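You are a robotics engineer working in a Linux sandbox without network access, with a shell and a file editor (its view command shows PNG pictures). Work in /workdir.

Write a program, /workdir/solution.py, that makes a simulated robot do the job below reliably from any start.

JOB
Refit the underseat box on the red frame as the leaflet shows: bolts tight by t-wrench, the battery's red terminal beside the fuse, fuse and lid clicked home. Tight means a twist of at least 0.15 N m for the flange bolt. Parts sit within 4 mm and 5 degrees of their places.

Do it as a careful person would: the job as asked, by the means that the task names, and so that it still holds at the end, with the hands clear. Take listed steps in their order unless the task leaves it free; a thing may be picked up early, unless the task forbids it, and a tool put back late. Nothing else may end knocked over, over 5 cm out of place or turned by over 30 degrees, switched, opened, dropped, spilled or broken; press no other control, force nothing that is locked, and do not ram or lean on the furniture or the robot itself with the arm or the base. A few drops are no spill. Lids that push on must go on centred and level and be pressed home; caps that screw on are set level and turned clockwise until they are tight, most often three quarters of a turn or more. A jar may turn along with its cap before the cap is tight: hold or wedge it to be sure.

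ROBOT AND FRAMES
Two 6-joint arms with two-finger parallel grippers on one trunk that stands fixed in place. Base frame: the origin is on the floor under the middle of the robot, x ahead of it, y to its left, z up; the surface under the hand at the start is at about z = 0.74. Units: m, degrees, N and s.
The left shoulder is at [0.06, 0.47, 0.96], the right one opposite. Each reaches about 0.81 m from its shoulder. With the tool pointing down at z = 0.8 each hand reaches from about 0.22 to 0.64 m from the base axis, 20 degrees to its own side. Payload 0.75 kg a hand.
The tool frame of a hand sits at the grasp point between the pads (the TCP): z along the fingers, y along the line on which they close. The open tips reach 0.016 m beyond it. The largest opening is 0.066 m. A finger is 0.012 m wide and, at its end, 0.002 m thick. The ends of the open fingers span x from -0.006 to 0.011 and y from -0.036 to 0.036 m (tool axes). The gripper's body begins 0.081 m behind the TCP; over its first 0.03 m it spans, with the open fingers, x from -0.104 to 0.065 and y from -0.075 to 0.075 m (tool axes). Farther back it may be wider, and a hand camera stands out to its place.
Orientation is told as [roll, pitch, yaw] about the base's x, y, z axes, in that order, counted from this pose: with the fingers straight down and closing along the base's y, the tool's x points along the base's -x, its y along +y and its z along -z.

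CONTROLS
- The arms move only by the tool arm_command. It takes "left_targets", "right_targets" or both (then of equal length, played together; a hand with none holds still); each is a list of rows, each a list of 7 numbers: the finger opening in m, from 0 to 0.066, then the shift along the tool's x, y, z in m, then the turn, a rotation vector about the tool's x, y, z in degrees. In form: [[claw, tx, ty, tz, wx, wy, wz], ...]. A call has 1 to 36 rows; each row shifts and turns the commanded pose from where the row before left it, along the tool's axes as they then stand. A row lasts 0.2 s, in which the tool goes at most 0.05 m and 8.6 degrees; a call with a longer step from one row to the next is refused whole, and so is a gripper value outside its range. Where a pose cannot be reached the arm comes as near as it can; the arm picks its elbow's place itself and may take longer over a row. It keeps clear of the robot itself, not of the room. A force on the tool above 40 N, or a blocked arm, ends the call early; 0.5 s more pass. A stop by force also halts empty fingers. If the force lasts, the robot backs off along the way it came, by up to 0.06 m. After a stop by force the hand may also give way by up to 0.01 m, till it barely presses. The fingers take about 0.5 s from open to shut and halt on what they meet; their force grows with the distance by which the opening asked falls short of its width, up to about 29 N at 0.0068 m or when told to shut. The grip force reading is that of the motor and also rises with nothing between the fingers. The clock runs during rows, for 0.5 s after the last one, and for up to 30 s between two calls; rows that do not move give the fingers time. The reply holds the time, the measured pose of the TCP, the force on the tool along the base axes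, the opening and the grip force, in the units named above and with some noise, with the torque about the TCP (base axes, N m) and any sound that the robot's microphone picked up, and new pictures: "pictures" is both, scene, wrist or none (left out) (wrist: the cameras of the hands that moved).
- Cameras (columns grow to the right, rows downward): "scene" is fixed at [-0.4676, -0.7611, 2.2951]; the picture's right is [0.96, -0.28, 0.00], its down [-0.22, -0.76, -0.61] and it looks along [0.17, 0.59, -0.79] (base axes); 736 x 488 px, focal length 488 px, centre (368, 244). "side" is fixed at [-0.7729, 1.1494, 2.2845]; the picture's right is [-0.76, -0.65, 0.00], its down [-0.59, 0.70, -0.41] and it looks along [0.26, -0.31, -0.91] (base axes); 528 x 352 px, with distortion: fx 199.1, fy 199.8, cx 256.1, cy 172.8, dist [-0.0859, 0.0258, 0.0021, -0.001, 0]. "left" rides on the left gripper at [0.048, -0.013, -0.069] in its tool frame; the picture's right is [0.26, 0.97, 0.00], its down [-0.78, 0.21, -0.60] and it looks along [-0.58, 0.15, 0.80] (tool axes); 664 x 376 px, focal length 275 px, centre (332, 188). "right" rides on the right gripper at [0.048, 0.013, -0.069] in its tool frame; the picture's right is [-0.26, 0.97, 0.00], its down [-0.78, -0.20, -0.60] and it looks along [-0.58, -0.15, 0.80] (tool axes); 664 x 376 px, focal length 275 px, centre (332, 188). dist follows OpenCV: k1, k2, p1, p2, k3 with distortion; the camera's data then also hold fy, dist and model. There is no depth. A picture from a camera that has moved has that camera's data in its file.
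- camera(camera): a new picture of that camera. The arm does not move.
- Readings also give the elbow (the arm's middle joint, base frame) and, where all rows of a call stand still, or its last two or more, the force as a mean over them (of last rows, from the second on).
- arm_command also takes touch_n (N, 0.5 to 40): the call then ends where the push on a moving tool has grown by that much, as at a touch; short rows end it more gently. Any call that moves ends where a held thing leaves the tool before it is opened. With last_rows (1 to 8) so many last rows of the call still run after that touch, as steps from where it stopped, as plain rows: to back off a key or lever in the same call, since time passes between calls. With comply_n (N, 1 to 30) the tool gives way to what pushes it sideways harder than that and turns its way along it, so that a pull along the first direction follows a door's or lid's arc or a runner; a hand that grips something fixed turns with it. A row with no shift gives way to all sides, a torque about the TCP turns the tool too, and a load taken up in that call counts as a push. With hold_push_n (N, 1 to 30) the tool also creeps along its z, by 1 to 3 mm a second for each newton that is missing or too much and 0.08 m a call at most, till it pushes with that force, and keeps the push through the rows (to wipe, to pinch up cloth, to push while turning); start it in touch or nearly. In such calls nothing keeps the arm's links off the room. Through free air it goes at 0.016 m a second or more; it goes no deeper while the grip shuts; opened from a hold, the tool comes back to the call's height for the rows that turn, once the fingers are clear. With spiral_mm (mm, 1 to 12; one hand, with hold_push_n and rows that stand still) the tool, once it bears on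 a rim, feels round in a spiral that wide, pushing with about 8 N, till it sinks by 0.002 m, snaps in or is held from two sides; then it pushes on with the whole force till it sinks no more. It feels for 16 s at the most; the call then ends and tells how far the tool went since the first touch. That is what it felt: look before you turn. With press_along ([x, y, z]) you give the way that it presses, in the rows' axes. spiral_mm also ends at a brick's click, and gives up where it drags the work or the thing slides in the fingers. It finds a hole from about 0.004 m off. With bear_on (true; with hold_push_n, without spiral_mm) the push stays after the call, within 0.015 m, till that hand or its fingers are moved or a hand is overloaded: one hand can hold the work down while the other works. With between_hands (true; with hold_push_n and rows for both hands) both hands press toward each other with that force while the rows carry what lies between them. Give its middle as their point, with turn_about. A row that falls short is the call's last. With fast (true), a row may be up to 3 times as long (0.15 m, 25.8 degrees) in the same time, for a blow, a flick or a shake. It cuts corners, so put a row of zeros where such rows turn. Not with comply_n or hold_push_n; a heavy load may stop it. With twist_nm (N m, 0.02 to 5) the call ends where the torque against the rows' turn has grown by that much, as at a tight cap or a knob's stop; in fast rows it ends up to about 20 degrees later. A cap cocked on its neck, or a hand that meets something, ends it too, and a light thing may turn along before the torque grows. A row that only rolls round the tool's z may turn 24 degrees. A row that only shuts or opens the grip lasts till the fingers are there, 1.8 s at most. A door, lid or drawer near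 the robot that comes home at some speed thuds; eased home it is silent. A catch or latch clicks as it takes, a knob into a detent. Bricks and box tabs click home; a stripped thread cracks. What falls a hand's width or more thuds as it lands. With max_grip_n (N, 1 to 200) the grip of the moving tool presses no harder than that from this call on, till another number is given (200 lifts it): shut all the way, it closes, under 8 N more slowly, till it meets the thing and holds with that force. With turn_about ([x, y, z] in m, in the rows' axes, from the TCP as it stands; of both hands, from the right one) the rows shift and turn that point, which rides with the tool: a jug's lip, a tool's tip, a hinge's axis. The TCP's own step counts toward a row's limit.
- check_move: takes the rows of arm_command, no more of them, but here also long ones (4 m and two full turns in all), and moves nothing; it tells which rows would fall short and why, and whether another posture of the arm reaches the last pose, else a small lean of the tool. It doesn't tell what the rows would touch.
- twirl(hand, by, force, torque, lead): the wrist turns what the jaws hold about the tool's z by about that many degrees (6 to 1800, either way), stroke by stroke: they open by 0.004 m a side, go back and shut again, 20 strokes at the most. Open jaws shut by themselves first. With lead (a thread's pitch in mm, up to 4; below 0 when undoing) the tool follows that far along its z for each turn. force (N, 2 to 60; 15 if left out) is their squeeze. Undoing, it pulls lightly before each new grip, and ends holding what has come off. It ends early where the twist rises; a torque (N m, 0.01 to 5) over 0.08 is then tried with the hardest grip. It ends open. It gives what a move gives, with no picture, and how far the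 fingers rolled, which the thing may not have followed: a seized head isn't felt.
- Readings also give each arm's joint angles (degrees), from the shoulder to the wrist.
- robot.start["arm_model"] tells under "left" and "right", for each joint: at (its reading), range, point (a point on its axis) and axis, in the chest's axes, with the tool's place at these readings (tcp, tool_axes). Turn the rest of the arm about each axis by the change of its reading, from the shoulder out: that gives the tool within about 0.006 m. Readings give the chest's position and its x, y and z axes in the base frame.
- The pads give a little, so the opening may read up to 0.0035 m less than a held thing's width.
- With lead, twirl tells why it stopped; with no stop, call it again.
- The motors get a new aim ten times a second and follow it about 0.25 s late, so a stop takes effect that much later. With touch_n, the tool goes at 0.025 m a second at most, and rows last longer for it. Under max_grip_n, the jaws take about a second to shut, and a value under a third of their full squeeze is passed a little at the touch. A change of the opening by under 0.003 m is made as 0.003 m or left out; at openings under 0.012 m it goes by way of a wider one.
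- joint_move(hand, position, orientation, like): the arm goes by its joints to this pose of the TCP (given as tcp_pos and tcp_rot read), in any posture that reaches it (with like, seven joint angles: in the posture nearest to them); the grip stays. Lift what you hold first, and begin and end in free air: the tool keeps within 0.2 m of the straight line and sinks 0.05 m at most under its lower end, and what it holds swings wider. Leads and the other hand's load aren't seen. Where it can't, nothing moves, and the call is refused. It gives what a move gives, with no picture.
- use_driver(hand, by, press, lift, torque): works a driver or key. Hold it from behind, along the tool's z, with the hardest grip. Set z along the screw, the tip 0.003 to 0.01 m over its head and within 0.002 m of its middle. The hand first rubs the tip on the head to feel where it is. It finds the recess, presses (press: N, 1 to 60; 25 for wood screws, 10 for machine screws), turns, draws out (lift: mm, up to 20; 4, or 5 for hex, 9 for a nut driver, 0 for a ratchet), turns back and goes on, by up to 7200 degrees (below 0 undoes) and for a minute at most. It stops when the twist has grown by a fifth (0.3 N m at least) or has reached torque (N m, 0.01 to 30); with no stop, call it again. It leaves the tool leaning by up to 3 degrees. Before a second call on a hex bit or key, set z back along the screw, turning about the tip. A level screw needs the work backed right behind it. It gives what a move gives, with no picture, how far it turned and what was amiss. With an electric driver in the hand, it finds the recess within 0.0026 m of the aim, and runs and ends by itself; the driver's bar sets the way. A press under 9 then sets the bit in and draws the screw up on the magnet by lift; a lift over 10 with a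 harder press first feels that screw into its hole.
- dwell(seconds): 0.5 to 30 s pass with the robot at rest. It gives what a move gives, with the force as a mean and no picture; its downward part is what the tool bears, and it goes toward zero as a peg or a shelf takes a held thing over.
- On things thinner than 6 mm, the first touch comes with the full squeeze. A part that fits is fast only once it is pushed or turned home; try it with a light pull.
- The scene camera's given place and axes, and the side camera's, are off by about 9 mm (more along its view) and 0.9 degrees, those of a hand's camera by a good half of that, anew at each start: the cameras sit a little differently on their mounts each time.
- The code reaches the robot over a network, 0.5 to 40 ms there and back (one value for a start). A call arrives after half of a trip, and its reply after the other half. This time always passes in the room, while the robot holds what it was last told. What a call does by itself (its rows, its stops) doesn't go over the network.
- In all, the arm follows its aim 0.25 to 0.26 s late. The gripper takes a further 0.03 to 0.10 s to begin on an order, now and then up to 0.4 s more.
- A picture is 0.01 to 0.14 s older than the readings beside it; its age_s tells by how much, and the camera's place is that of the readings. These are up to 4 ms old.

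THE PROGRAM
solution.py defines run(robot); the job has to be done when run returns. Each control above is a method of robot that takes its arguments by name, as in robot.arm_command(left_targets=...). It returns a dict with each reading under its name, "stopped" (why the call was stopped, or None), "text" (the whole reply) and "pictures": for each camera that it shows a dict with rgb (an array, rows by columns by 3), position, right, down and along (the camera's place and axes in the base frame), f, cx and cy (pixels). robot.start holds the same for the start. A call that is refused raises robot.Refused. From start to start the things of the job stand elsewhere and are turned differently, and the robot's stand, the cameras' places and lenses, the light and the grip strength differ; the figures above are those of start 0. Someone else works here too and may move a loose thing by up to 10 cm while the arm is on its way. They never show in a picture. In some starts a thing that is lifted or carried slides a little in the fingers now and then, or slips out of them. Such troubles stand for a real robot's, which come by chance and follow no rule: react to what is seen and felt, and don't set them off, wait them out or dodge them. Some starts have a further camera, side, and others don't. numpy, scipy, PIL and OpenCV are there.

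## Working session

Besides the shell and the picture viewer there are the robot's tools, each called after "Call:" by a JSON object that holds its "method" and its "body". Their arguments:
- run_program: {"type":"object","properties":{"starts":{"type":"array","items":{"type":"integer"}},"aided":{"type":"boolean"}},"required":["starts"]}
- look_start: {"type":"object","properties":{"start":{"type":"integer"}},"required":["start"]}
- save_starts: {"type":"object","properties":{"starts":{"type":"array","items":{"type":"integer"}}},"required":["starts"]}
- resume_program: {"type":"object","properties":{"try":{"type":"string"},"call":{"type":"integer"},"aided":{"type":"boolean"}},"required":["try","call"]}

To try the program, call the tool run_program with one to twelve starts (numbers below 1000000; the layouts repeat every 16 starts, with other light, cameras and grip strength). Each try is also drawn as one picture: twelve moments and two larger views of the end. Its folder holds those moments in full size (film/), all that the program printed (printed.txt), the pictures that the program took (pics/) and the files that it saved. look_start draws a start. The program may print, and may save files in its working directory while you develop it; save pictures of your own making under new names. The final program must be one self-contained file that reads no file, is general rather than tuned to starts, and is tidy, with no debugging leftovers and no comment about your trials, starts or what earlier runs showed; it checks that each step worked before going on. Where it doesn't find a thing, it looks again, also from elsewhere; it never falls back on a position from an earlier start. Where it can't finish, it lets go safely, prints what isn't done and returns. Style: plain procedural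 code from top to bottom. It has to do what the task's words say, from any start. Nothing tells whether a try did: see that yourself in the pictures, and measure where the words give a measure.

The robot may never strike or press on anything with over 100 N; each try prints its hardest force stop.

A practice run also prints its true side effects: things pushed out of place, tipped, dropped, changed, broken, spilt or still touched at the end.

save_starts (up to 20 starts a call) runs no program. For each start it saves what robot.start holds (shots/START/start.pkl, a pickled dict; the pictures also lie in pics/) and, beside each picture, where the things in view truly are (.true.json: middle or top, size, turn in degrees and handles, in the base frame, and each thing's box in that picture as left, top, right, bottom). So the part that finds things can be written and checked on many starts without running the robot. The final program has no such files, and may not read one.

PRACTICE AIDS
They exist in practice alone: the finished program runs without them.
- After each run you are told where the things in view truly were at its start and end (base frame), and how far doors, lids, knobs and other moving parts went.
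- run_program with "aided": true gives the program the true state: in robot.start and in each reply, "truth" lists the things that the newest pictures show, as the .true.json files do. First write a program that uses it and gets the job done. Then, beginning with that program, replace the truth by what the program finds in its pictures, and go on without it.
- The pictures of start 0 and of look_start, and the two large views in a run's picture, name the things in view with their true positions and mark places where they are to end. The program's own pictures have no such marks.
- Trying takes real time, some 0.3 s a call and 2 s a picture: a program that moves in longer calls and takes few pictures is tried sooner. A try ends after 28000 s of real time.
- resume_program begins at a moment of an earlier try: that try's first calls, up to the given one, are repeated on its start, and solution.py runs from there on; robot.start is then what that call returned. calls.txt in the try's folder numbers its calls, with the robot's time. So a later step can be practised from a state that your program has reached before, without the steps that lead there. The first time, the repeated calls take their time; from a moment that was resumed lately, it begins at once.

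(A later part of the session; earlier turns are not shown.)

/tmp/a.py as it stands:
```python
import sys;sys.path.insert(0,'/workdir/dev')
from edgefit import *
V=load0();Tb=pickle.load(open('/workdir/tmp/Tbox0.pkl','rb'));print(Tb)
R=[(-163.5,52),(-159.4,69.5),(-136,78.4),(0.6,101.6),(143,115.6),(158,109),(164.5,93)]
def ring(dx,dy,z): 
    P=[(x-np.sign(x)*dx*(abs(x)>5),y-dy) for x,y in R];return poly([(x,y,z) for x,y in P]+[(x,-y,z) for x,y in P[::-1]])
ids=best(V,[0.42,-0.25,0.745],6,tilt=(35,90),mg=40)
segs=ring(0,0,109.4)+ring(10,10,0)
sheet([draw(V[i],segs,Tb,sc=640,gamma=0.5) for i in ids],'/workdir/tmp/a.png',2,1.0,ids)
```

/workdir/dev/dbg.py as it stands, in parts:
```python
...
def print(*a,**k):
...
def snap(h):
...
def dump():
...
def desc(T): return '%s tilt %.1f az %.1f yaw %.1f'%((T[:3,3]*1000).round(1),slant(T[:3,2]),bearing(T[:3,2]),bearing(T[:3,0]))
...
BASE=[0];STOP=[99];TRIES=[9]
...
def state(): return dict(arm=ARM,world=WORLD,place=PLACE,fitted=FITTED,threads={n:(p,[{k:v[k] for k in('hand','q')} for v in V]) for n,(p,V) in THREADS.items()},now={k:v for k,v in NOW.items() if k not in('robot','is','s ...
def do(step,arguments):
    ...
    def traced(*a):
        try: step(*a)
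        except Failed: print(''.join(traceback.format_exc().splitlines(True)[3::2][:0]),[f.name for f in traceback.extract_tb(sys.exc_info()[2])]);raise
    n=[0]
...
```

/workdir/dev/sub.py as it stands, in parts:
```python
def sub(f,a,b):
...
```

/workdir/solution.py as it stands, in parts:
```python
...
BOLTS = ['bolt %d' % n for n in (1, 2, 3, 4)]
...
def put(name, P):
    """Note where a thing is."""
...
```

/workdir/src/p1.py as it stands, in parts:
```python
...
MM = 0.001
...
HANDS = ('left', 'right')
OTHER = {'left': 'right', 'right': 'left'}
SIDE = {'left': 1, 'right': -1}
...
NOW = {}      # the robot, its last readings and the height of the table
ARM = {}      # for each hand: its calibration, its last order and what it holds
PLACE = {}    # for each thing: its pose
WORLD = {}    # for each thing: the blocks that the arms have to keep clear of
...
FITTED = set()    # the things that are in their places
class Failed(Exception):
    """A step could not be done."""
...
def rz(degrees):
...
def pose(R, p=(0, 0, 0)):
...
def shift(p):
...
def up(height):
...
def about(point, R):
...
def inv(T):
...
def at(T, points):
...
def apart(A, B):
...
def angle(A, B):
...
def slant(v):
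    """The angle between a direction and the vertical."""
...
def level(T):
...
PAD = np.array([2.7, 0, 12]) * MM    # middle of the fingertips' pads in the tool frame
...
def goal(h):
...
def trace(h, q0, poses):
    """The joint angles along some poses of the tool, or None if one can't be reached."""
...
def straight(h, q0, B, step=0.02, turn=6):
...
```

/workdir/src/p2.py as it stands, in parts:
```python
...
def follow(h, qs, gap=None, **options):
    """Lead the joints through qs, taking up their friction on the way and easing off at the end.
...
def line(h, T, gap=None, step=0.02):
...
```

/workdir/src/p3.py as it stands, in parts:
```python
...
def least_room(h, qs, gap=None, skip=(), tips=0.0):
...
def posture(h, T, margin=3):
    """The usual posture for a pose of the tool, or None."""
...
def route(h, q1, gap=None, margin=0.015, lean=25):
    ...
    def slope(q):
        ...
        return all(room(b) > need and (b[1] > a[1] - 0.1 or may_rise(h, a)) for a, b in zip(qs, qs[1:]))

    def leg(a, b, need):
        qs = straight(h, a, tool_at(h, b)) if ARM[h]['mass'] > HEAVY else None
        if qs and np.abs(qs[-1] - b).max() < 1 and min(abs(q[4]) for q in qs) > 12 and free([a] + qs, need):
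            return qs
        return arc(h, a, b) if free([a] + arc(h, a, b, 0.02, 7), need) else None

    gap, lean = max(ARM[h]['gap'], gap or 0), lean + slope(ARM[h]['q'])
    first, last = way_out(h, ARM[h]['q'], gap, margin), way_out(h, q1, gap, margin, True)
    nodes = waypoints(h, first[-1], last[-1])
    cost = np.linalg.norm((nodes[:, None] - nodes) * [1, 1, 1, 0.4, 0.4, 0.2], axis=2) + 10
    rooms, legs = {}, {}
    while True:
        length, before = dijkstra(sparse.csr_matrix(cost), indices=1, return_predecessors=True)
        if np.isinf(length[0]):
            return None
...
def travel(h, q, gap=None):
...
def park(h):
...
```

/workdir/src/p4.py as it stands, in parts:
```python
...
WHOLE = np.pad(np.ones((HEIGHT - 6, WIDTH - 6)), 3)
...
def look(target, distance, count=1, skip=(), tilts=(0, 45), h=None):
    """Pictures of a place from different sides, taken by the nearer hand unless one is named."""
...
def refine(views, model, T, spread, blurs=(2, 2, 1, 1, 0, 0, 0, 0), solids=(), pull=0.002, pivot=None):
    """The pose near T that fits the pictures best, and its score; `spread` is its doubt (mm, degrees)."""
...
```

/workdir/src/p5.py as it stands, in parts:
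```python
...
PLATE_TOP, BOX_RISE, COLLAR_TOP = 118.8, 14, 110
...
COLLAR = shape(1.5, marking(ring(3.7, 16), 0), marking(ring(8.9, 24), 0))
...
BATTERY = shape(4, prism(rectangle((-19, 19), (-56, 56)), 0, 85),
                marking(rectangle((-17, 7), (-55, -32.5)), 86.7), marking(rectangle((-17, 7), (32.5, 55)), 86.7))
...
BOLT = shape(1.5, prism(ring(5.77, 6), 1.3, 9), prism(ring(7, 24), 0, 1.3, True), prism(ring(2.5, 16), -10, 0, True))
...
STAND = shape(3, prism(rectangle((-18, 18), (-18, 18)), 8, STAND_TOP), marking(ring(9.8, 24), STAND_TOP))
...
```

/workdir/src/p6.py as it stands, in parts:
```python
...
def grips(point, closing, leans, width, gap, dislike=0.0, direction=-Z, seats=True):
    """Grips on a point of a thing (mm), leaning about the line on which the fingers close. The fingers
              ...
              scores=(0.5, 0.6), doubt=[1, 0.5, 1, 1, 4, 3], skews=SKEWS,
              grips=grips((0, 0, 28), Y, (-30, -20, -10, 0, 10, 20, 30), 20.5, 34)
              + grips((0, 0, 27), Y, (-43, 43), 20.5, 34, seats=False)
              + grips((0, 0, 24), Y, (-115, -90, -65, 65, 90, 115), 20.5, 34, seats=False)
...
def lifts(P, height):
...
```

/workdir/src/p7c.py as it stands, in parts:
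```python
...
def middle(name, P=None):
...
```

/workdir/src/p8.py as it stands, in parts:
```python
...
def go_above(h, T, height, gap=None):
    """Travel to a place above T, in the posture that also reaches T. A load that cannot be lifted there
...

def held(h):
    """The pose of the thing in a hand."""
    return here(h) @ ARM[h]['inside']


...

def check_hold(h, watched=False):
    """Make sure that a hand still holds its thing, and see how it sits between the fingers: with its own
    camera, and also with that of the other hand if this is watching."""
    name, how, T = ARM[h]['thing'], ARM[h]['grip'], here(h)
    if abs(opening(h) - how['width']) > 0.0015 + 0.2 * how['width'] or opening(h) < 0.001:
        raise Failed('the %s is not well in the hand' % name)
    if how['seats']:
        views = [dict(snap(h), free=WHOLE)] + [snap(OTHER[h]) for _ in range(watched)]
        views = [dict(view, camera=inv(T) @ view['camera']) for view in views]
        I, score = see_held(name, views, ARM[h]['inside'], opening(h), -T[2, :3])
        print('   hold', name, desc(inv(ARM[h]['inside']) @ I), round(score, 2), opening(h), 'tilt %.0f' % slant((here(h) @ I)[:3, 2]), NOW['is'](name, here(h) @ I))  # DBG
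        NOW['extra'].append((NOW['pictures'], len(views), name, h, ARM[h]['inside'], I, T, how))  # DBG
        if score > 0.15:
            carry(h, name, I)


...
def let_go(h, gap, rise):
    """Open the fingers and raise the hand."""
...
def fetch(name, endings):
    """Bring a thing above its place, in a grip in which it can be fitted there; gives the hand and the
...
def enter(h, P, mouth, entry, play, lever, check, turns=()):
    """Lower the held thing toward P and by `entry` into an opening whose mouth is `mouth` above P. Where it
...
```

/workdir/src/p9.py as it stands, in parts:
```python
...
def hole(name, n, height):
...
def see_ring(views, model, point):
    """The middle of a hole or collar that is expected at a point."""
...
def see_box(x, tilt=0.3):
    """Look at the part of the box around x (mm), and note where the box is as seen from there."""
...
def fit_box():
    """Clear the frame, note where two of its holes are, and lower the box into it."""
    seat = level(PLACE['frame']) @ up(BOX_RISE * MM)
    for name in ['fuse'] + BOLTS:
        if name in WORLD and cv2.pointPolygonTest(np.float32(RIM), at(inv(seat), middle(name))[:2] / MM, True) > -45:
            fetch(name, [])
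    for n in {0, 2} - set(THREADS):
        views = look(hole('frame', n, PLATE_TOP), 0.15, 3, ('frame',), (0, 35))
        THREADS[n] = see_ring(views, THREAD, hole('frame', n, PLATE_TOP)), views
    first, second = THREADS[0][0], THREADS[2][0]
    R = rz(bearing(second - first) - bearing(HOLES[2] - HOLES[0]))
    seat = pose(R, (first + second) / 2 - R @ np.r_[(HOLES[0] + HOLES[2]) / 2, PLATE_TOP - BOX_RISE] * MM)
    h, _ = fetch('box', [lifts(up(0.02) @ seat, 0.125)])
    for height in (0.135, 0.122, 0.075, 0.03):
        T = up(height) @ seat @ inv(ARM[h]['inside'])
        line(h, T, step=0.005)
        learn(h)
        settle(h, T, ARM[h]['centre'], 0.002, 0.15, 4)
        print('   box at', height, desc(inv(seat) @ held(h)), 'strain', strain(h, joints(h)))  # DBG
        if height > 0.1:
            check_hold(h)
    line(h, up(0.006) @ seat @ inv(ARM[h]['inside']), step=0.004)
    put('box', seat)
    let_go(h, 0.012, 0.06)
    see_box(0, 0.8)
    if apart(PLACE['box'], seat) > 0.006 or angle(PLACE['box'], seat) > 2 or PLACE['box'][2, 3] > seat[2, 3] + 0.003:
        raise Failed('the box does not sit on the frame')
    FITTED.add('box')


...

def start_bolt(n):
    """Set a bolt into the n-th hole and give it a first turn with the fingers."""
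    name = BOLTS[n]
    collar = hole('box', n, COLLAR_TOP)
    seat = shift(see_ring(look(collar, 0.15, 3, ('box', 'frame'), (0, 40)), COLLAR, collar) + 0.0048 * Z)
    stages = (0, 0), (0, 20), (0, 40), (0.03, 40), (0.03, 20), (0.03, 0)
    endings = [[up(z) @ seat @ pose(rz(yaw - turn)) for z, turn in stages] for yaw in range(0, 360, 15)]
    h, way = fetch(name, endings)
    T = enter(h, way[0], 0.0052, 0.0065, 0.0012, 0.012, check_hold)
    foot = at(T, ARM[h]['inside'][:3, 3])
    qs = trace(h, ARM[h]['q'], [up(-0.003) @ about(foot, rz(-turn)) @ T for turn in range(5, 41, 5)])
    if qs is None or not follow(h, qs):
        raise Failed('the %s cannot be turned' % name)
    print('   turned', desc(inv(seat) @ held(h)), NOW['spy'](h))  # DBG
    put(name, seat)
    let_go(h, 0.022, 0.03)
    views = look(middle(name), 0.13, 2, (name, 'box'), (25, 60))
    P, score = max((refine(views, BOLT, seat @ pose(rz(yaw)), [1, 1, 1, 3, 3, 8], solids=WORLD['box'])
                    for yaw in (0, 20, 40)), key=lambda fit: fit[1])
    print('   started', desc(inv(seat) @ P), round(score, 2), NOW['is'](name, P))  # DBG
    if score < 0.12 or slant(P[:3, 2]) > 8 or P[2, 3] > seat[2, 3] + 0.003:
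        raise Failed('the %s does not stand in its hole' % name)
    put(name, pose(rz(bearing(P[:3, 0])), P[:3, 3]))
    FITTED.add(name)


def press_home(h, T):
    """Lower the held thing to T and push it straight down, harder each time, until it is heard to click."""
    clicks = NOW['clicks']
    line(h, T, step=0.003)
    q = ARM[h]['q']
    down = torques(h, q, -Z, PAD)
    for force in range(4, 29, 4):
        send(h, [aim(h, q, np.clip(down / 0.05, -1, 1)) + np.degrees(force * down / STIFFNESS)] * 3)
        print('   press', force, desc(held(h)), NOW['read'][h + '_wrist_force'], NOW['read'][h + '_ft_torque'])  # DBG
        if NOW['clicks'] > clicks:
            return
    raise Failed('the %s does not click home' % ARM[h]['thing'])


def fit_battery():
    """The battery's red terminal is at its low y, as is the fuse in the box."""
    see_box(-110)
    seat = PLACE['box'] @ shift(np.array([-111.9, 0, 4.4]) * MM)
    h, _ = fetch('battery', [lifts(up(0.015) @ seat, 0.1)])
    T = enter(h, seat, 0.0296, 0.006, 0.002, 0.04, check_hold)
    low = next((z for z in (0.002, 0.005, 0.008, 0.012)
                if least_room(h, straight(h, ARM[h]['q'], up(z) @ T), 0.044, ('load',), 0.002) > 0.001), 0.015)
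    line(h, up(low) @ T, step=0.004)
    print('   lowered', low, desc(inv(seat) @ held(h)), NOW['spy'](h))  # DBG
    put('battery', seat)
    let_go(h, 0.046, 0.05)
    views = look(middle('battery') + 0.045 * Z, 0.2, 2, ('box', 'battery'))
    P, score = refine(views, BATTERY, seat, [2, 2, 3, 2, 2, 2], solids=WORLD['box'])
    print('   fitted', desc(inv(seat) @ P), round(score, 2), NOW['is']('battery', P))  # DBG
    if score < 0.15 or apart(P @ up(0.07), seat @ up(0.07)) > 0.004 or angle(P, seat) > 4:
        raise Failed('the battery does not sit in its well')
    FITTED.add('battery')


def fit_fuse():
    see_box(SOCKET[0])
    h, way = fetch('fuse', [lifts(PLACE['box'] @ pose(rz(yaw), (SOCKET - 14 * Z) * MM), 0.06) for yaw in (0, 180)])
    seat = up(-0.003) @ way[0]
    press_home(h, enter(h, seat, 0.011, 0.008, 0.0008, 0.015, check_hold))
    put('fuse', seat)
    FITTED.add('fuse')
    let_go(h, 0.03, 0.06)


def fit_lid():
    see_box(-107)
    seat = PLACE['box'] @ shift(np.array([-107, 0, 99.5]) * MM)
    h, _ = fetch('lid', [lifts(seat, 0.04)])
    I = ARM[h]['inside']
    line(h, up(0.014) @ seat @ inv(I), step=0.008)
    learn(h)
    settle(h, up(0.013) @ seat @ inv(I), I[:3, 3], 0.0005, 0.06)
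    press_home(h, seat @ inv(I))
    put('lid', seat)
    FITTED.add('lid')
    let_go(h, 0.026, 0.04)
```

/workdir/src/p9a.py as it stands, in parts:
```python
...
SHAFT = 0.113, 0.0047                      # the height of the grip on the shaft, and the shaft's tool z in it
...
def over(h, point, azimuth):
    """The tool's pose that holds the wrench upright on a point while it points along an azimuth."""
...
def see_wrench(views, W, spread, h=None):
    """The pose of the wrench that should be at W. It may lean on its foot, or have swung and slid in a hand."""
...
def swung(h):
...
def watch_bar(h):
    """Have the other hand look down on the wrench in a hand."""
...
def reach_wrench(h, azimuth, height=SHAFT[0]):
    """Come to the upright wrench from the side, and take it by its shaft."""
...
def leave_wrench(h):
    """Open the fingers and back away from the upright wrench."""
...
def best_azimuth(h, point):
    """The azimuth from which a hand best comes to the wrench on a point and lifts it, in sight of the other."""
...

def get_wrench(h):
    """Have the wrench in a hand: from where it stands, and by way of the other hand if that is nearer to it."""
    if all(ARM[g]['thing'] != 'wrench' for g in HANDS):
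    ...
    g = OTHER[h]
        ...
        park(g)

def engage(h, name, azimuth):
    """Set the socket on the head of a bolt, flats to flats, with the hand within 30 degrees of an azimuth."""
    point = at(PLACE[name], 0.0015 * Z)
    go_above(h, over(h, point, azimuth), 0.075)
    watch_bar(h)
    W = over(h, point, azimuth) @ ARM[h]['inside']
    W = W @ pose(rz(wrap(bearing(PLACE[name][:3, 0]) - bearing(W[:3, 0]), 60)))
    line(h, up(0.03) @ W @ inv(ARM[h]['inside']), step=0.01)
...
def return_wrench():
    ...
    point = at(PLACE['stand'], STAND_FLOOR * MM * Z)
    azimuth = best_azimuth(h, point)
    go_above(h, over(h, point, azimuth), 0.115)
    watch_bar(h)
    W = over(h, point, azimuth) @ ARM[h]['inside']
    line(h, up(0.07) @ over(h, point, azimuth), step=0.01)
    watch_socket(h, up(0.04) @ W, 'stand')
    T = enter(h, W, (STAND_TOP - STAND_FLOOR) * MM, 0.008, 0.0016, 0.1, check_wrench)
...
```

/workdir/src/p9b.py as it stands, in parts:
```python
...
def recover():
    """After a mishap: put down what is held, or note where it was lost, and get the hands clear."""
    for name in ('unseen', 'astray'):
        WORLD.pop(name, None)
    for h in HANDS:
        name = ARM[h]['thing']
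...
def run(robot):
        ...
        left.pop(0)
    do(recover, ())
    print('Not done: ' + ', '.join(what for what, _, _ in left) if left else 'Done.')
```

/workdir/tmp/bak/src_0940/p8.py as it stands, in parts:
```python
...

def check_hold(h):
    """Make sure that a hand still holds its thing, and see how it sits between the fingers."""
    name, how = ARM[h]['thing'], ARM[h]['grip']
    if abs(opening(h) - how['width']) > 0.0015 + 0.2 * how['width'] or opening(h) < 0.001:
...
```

```bash
cd /workdir; cat > tmp/ed.py <<'E'
exec(open('/workdir/dev/sub.py').read())
sub('src/p3.py',"lean + slope(ARM[h]['q'])","lean + max(slope(ARM[h]['q']), slope(q1))")
# box watcher
sub('src/p8.py','''def check_hold(h, watched=False):
    """Make sure that a hand still holds its thing, and see how it sits between the fingers: with its own
    camera, and also with that of the other hand if this is watching."""''','''def check_hold(h):
    """Make sure that a hand still holds its thing, and see how it sits between the fingers. Of the box its own
    camera shows too little, so the other hand looks too."""''')
sub('src/p8.py','''        views = [dict(snap(h), free=WHOLE)] + [snap(OTHER[h]) for _ in range(watched)]
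''','''        views = [dict(snap(h), free=WHOLE)]
        if name == 'box':
            views += look(at(held(h), 0.1 * Z), 0.33, 2, (), (10, 60), OTHER[h])
            park(OTHER[h])
''')
sub('src/p9.py','''        if height > 0.1:
            check_hold(h)
''','''        if height > 0.05:
            check_hold(h)
''')
# fuse
sub('src/p6.py','''              grips=grips((0, 0, 28), Y, (-30, -20, -10, 0, 10, 20, 30), 20.5, 34)
''','''              grips=[dict(how, dislike=how['dislike'] + 4 * max(0, how['tool'][2, 0]))    # a low camera sees its foot
                     for how in grips((0, 0, 28), Y, range(-30, 31, 10), 20.5, 34)]
''')
sub('src/p9.py',"for force in range(4, 29, 4):","for force in (4, 8, 12, 16):")
# wrench
s=open('src/p9a.py').read()
a=s.index('def get_wrench(');b=s.index('def engage(')
s=s[:a]+'''def pass_wrench(g):
    """Give the wrench from a hand to the other, which takes it beside the first one's fingers."""
    h, point = OTHER[g], np.array([0.36, 0, PLACE['box'][2, 3] + 0.18])
    travel(g, posture(g, over(g, point, -65 * SIDE[g])))
    watch_bar(g)
    put('wrench', held(g))
    height = at(inv(ARM[g]['inside']), PAD)[2]
    reach_wrench(h, -65 * SIDE[h], SHAFT[0] if abs(height - SHAFT[0]) > 0.03 else height - 0.032)
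    leave_wrench(g)
    del WORLD['wrench']
    park(g)


def get_wrench(h):
    """Have the wrench square in a hand: from where it stands, and by way of the other hand if need be."""
    if not holder('wrench'):
        views = look(middle('wrench'), 0.22, 3, ('wrench',), (20, 70))
        put('wrench', see_wrench(views, PLACE['wrench'], [1.5, 1.5, 1, 1, 1, 4]))
        point = PLACE['wrench'][:3, 3]
        if apart(PLACE['stand'], PLACE['wrench']) < 0.02:
            put('stand', refine(views, STAND, PLACE['stand'], [1.5, 1.5, 0.5, 0, 0, 1], solids=WORLD['wrench'])[0])
            print('   stand', desc(PLACE['stand']))  # DBG
        g = 'left' if point[1] > 0 else 'right'
        reach_wrench(g, best_azimuth(g, point))
        line(g, up(0.1) @ goal(g), step=0.008)
    if holder('wrench') == h and swung(h):
        pass_wrench(h)
    if holder('wrench') != h:
        pass_wrench(OTHER[h])


def hover(h, point, azimuth, height):
    """Bring the wrench above a point, and see that it is still square in the hand."""
    go_above(h, over(h, point, azimuth), height)
    watch_bar(h)
    if swung(h):
        raise Failed('the wrench has swung in the fingers')
    return over(h, point, azimuth) @ ARM[h]['inside']


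'''+s[b:]
open('src/p9a.py','w').write(s)
sub('src/p9a.py','''    go_above(h, over(h, point, azimuth), 0.075)
    watch_bar(h)
    W = over(h, point, azimuth) @ ARM[h]['inside']
''','''    W = hover(h, point, azimuth, 0.075)
''')
sub('src/p9a.py','''    azimuth = best_azimuth(h, point)
    go_above(h, over(h, point, azimuth), 0.115)
    watch_bar(h)
    W = over(h, point, azimuth) @ ARM[h]['inside']
    line(h, up(0.07) @ over(h, point, azimuth), step=0.01)
''','''    W = hover(h, point, best_azimuth(h, point), 0.115)
    line(h, up(0.07) @ W @ inv(ARM[h]['inside']), step=0.01)
''')
sub('src/p8.py','''def held(h):''','''def holder(name):
    return next((h for h in HANDS if ARM[h]['thing'] == name), None)


def held(h):''')
# checks that also serve on a retry
s=open('src/p9.py').read()
a=s.index('def start_bolt(');b=s.index('def press_home(')
s=s[:a]+'''def stands(name, seat):
    """Tell if a bolt that was set down near its seat is seen to stand there."""
    if name not in WORLD or apart(PLACE[name], seat) > 0.004:
        return False
    views = look(middle(name), 0.13, 2, (name, 'box'), (25, 60))
    P, score = max((refine(views, BOLT, seat @ pose(rz(yaw)), [1, 1, 1, 3, 3, 8], solids=WORLD['box'])
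                    for yaw in (0, 20, 40)), key=lambda fit: fit[1])
    print('   started', desc(inv(seat) @ P), round(score, 2), NOW['is'](name, P))  # DBG
    upright = score > 0.12 and slant(P[:3, 2]) < 8 and P[2, 3] < seat[2, 3] + 0.003
    put(name, level(P) if upright else P)
    return upright


def start_bolt(n):
    """Set a bolt into the n-th hole and give it a first turn with the fingers."""
    name = BOLTS[n]
    collar = hole('box', n, COLLAR_TOP)
    if not stands(name, shift(collar + 0.0048 * Z)):
        seat = shift(see_ring(look(collar, 0.15, 3, ('box', 'frame'), (0, 40)), COLLAR, collar) + 0.0048 * Z)
        stages = (0, 0), (0, 20), (0, 40), (0.03, 40), (0.03, 20), (0.03, 0)
        endings = [[up(z) @ seat @ pose(rz(yaw - turn)) for z, turn in stages] for yaw in range(0, 360, 15)]
        h, way = fetch(name, endings)
        T = enter(h, way[0], 0.0052, 0.0065, 0.0012, 0.012, check_hold)
        foot = at(T, ARM[h]['inside'][:3, 3])
        qs = trace(h, ARM[h]['q'], [up(-0.003) @ about(foot, rz(-turn)) @ T for turn in range(5, 41, 5)])
        if qs is None or not follow(h, qs):
            raise Failed('the %s cannot be turned' % name)
        print('   turned', desc(inv(seat) @ held(h)), NOW['spy'](h))  # DBG
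        put(name, seat)
        let_go(h, 0.022, 0.03)
        if not stands(name, seat):
            raise Failed('the %s does not stand in its hole' % name)
    FITTED.add(name)


'''+s[b:]
a=s.index('def fit_battery(');b=s.index('def fit_fuse(')
s=s[:a]+'''def sits(seat):
    """Tell if the battery, if it was set down near its seat, is seen to sit there."""
    if 'battery' not in WORLD or apart(PLACE['battery'], seat) > 0.04:
        return False
    views = look(middle('battery') + 0.045 * Z, 0.2, 2, ('box', 'battery'))
    P, score = refine(views, BATTERY, PLACE['battery'], [2, 2, 3, 2, 2, 2], solids=WORLD['box'])
    print('   fitted', desc(inv(seat) @ P), round(score, 2), NOW['is']('battery', P))  # DBG
    put('battery', P)
    return score > 0.15 and apart(P @ up(0.07), seat @ up(0.07)) < 0.004 and angle(P, seat) < 4


def fit_battery():
    """The battery's red terminal is at its low y, as is the fuse in the box."""
    see_box(-110)
    seat = PLACE['box'] @ shift(np.array([-111.9, 0, 4.4]) * MM)
    if not sits(seat):
        h, _ = fetch('battery', [lifts(up(0.015) @ seat, 0.1)])
        T = enter(h, seat, 0.0296, 0.006, 0.002, 0.04, check_hold)
        low = next((z for z in (0.002, 0.005, 0.008, 0.012)
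                    if least_room(h, straight(h, ARM[h]['q'], up(z) @ T), 0.044, ('load',), 0.002) > 0.001), 0.015)
        line(h, up(low) @ T, step=0.004)
        print('   lowered', low, desc(inv(seat) @ held(h)), NOW['spy'](h))  # DBG
        put('battery', seat)
        let_go(h, 0.046, 0.05)
        if not sits(seat):
            raise Failed('the battery does not sit in its well')
    FITTED.add('battery')


'''+s[b:]
open('src/p9.py','w').write(s)
sub('src/p9.py',"def fit_fuse():\n","def fit_fuse():\n    if 'fuse' in FITTED:\n        return\n")
sub('src/p9.py',"def fit_lid():\n","def fit_lid():\n    if 'lid' in FITTED:\n        return\n")
sub('src/p9b.py','''    for name in ('unseen', 'astray'):
        WORLD.pop(name, None)
''','''    for name in ('unseen', 'astray', *[ARM[h]['thing'] for h in HANDS]):
        WORLD.pop(name, None)
''')
sub('src/p9b.py','''    do(recover, ())
    print(''','''    if holder('wrench') and not do(return_wrench, ()) and holder('wrench'):
        do(set_down, (holder('wrench'),))
    do(recover, ())
    print(''')
sub('dev/dbg.py',"        except Failed: print(","        except Failed: snapfail();print(")
open('dev/dbg.py','a').write('''def snapfail():
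    tb=sys.exc_info()[2];loc=[]
    while tb:
        f=tb.tb_frame;loc.append((f.f_code.co_name,{k:v for k,v in f.f_locals.items() if isinstance(v,(str,float,int,np.ndarray))}));tb=tb.tb_next
    pickle.dump(dict(state(),loc=loc),open('fail_%d.pkl'%(BASE[0]+len(LOG)),'wb'))
''')
E
python tmp/ed.py; sed -n '/^def fit_box/,/^def collar/p' src/p9.py
```

```text
def fit_box():
    """Clear the frame, note where two of its holes are, and lower the box into it."""
    seat = level(PLACE['frame']) @ up(BOX_RISE * MM)
    for name in ['fuse'] + BOLTS:
        if name in WORLD and cv2.pointPolygonTest(np.float32(RIM), at(inv(seat), middle(name))[:2] / MM, True) > -45:
            fetch(name, [])
    for n in {0, 2} - set(THREADS):
        views = look(hole('frame', n, PLATE_TOP), 0.15, 3, ('frame',), (0, 35))
        THREADS[n] = see_ring(views, THREAD, hole('frame', n, PLATE_TOP)), views
    first, second = THREADS[0][0], THREADS[2][0]
    R = rz(bearing(second - first) - bearing(HOLES[2] - HOLES[0]))
    seat = pose(R, (first + second) / 2 - R @ np.r_[(HOLES[0] + HOLES[2]) / 2, PLATE_TOP - BOX_RISE] * MM)
    h, _ = fetch('box', [lifts(up(0.02) @ seat, 0.125)])
    for height in (0.135, 0.122, 0.075, 0.03):
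        T = up(height) @ seat @ inv(ARM[h]['inside'])
        line(h, T, step=0.005)
        learn(h)
        settle(h, T, ARM[h]['centre'], 0.002, 0.15, 4)
        print('   box at', height, desc(inv(seat) @ held(h)), 'strain', strain(h, joints(h)))  # DBG
        if height > 0.05:
            check_hold(h)
    line(h, up(0.006) @ seat @ inv(ARM[h]['inside']), step=0.004)
    put('box', seat)
    let_go(h, 0.012, 0.06)
    see_box(0, 0.8)
    if apart(PLACE['box'], seat) > 0.006 or angle(PLACE['box'], seat) > 2 or PLACE['box'][2, 3] > seat[2, 3] + 0.003:
        raise Failed('the box does not sit on the frame')
    FITTED.add('box')


def collar_error(n):
```

```bash
cd /workdir; wc -l src/*.py; cat dev/mk.sh
```

```text
   237 src/p1.py
   172 src/p2.py
   178 src/p3.py
   252 src/p4.py
   109 src/p5.py
   183 src/p6.py
    29 src/p7.py
    91 src/p7a.py
    78 src/p7b.py
   237 src/p7c.py
   184 src/p8.py
   198 src/p9.py
   338 src/p9a.py
    66 src/p9b.py
  2352 total
#!/bin/bash
# usage: mk.sh [dev modules...]  -> solution.py = src/p*.py + dev modules
cd /workdir; f=""; for a in "$@"; do f="$f dev/$a.py"; done; cat src/p*.py $f > solution.py; python -c "import ast;ast.parse(open('solution.py').read())"
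```

```bash
cd /workdir; cat src/p8*.py
```

```text
# ------------------------------------------------------ taking and putting

def lowest(h, T, gap, name, most=0.003):
    """The tool's pose T, raised just enough for the fingers to stay off what is around."""
    poses = [up(z) @ T for z in np.arange(0, most + 1e-6, 0.0005)]
    return max(poses, key=lambda U: min(distances(at(U, hand_points(gap)), (name,)).min(), 0.0005))


def go_above(h, T, height, gap=None):
    """Travel to a place above T, in the posture that also reaches T. A load that cannot be lifted there
    arrives tipped, so that the shoulder only has to sink from there on."""
    q = posture(h, T, 1.5)
    travel(h, solve(h, up(height) @ (T if q is None or may_rise(h, q) else tipped(h, T, 5)), q, 1.5), gap)


def pinch(h, T, gap):
    """Lower the tool to T with the fingers open by `gap`, shut them and give their opening."""
    line(h, up(0.008) @ T, gap, step=0.008)
    learn(h)
    settle(h, up(0.008) @ T, tolerance=0.0007, tries=4)
    line(h, T, step=0.003)
    settle(h, T, tolerance=0.001, tries=2)
    return grip(h, 0)


def carry(h, name, I):
    """Note that a hand holds a thing, whose pose in the tool frame is I."""
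    hold(h, name, at(I, outline(name)), *load_of(name, inv(I)))
    ARM[h]['inside'] = I
    WORLD.pop(name, None)


def holder(name):
    return next((h for h in HANDS if ARM[h]['thing'] == name), None)


def held(h):
    """The pose of the thing in a hand."""
    return here(h) @ ARM[h]['inside']


def finger_solids(T, gap):
    return [ConvexHull(at(T, part)).equations * [1, 1, 1, -1] for part in finger_parts(gap)]


def see_held(name, views, I, gap, down):
    """The pose, in the tool frame, of a thing that was at I between the fingers, and its score. It may have
    swung about the pads, or slid `down`."""
    fingers, doubt = finger_solids(np.eye(4), gap), kind(name)['doubt']
    model, spins = (BOLT_CLOSE, range(0, 60, 8)) if name in BOLTS else (kind(name)['model'], [0])
    changes = np.array([[*down * drop, droop * doubt[3], swing, 0] for swing in range(-30, 31, 2)
                        for drop in (0, 2, 4, 6, 9) for droop in (-2, -1, 0, 1, 2)])
    scores = edge_scores(views, model, I, changes, 2, fingers, PAD)[0]
    likely = changes[np.argsort(0.001 * np.abs(changes).sum(1) - scores)]
    starts = [np.zeros(6), likely[0], likely[np.abs(likely - likely[0]).max(1) > 5][0]]
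    fits = [refine(views, model, shift(PAD) @ twist(change) @ shift(-PAD) @ I @ pose(rz(spin)), doubt, solids=fingers, pivot=PAD)
            for change, spin in product(starts, spins)]
    fits = [(J @ pose(rz(bearing((inv(J) @ I)[:3, 0]) * (name in BOLTS))), score) for J, score in fits]
    return max(fits, key=lambda fit: fit[1] - 0.003 * angle(fit[0], I) - 6 * np.linalg.norm(at(fit[0] @ inv(I), PAD) - PAD))


def check_hold(h):
    """Make sure that a hand still holds its thing, and see how it sits between the fingers. Of the box its own
    camera shows too little, so the other hand looks too."""
    name, how, T = ARM[h]['thing'], ARM[h]['grip'], here(h)
    if abs(opening(h) - how['width']) > 0.0015 + 0.2 * how['width'] or opening(h) < 0.001:
        raise Failed('the %s is not well in the hand' % name)
    if how['seats']:
        views = [dict(snap(h), free=WHOLE)]
        if name == 'box':
            views += look(at(held(h), 0.1 * Z), 0.33, 2, (), (10, 60), OTHER[h])
            park(OTHER[h])
        views = [dict(view, camera=inv(T) @ view['camera']) for view in views]
        I, score = see_held(name, views, ARM[h]['inside'], opening(h), -T[2, :3])
        print('   hold', name, desc(inv(ARM[h]['inside']) @ I), round(score, 2), opening(h), 'tilt %.0f' % slant((here(h) @ I)[:3, 2]), NOW['is'](name, here(h) @ I))  # DBG
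        NOW['extra'].append((NOW['pictures'], len(views), name, h, ARM[h]['inside'], I, T, how))  # DBG
        if score > 0.15:
            carry(h, name, I)


def take(h, name, how, T):
    """Pick a thing up from where it is known to be, with the tool at T."""
    K, P = kind(name), PLACE[name]
    q = solve(h, up(K['rise']) @ T, posture(h, T), 1.5)
    travel(h, q, next((gap for gap in (0.066, 0.045) if clearance(h, q, gap) > 0.006), how['gap']))
    seen, score = refine([snap(h)], K['model'], P, [1.2, 1.2, 0.3, 0.3, 0.3, K['doubt'][5]], pull=0.005)
    print('   pre', name, h, desc(T), ((seen - P)[:3, 3] * 1000).round(1), round(score, 2), NOW['is'](name, seen))  # DBG
    if score < 0.1:
        raise Failed('the %s is not where it was' % name)
    by, T = slide(h, name, P, T), seen @ inv(P) @ T
    put(name, seen)
    if pinch(h, lowest(h, T, how['gap'], name), how['gap']) < 0.001:
        NOW['missed'].append(middle(name))
        raise Failed('the fingers missed the %s' % name)
    I = shift((inv(here(h)) @ T)[:3, 3] * [1, 0, 1]) @ inv(how['tool'])
    if by.any():
        T = shift(by) @ T
        put(name, shift(by) @ seen)
        line(h, up(0.001) @ T, step=0.003)
        learn(h, 0.5)
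        print('   slid', by, desc(inv(T) @ here(h)), strain(h, joints(h), load_of(name, inv(I))))  # DBG
    ARM[h].update(grip=how, taken=goal(h))
    carry(h, name, I)
    NOW['limit'] = np.clip(strain(h, joints(h)) + 0.3, STALL - 0.55, STALL + 0.1)
    line(h, up(K['rise']) @ T, step=0.008)
    check_hold(h)


def let_go(h, gap, rise):
    """Open the fingers and raise the hand."""
    hold(h)
    follow(h, [joints(h)], gap)
    line(h, up(rise) @ goal(h), step=0.008)


def put_down(h, P):
    """Set the held thing down at P."""
    name, gap = ARM[h]['thing'], ARM[h]['grip']['gap']
    T, rise = lowest(h, P @ inv(ARM[h]['inside']), gap, name), kind(name)['rise']
    print('   put down', name, desc(P))  # DBG
    go_above(h, T, rise)
    line(h, T, step=0.005)
    put(name, P)
    let_go(h, gap, rise)


def ways_on(h, endings, places, left):
    """The effort of each way to go on with the thing in a hand, as it is seen to sit there or else as it was
    meant to: the endings, the places, and last of all putting it back."""
    name, how = ARM[h]['thing'], ARM[h]['grip']
    for tool in (inv(ARM[h]['inside']), how['tool']):
        costs = efforts(h, name, dict(how, tool=tool), endings, places) + left
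        if np.isfinite(costs.min(initial=np.inf)):
            break
    return np.r_[costs, 1e3]


def where_taken(h):
    """The pose of the held thing with the hand back where it took it."""
    P = ARM[h]['taken'] @ ARM[h]['inside']
    heights = [at(T, outline(ARM[h]['thing']))[:, 2].min() for T in (P, PLACE[ARM[h]['thing']])]
    return up(max(0, heights[1] - heights[0])) @ P


def fetch(name, endings):
    """Bring a thing above its place, in a grip in which it can be fitted there; gives the hand and the
    ending that it can take. With no endings, the thing is put aside."""
    for leg in range(6):
        locate(name)
        h, how, T, places, left = plan(name, PLACE[name], endings, NOW['chance'])
        park(OTHER[h])
        take(h, name, how, T)
        k = ways_on(h, endings, places, left).argmin()
        if k < len(endings):
            go_above(h, endings[k][0] @ inv(ARM[h]['inside']), (endings[k][-1] - endings[k][0])[2, 3])
            check_hold(h)
            return h, endings[k]
        put_down(h, (places + [where_taken(h)])[k - len(endings)])
        if not endings:
            return None
    raise Failed('the %s could not be brought into a good grip' % name)


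def enter(h, P, mouth, entry, play, lever, check, turns=()):
    """Lower the held thing toward P and by `entry` into an opening whose mouth is `mouth` above P. Where it
    lands on the rim, try again turned or beside that place. Gives the tool's pose that takes it on to P."""
    ahead = unit((P @ inv(ARM[h]['inside']))[:3, :3] @ (Z - X) * [1, 1, 0] + 1e-9)
    beside = np.cross(Z, ahead)
    around = [(-a, -b, 0) for a, b in [*ring(1.1, 6)[[1, 5, 3, 0, 2, 4]], *ring(2, 7)]]
    for a, b, turn in [(0, 0, 0), (-0.6, 0, 0), *[(-0.3, 0, turn) for turn in turns], *around]:
        I = ARM[h]['inside']
        T = shift((a * ahead + b * beside) * play) @ P @ pose(rz(turn)) @ inv(I)
        line(h, up(mouth + 0.0045) @ T, step=0.008)
        learn(h)
        settle(h, up(mouth + 0.0035) @ T, I[:3, 3], 0.3 * play + 0.0001, lever, 6)
        line(h, up(mouth - entry) @ T, step=0.003)
        print('   enter', round(a, 1), round(b, 1), turn, desc(inv(P) @ held(h)), NOW['spy'](h))  # DBG
        if held(h)[2, 3] < P[2, 3] + mouth - 0.35 * entry:
            return shift((here(h) - T)[:3, 3] * [1, 1, 0]) @ T
        line(h, up(mouth + 0.008) @ T, step=0.004)
        check(h)
    raise Failed('the %s does not go in' % ARM[h]['thing'])
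```

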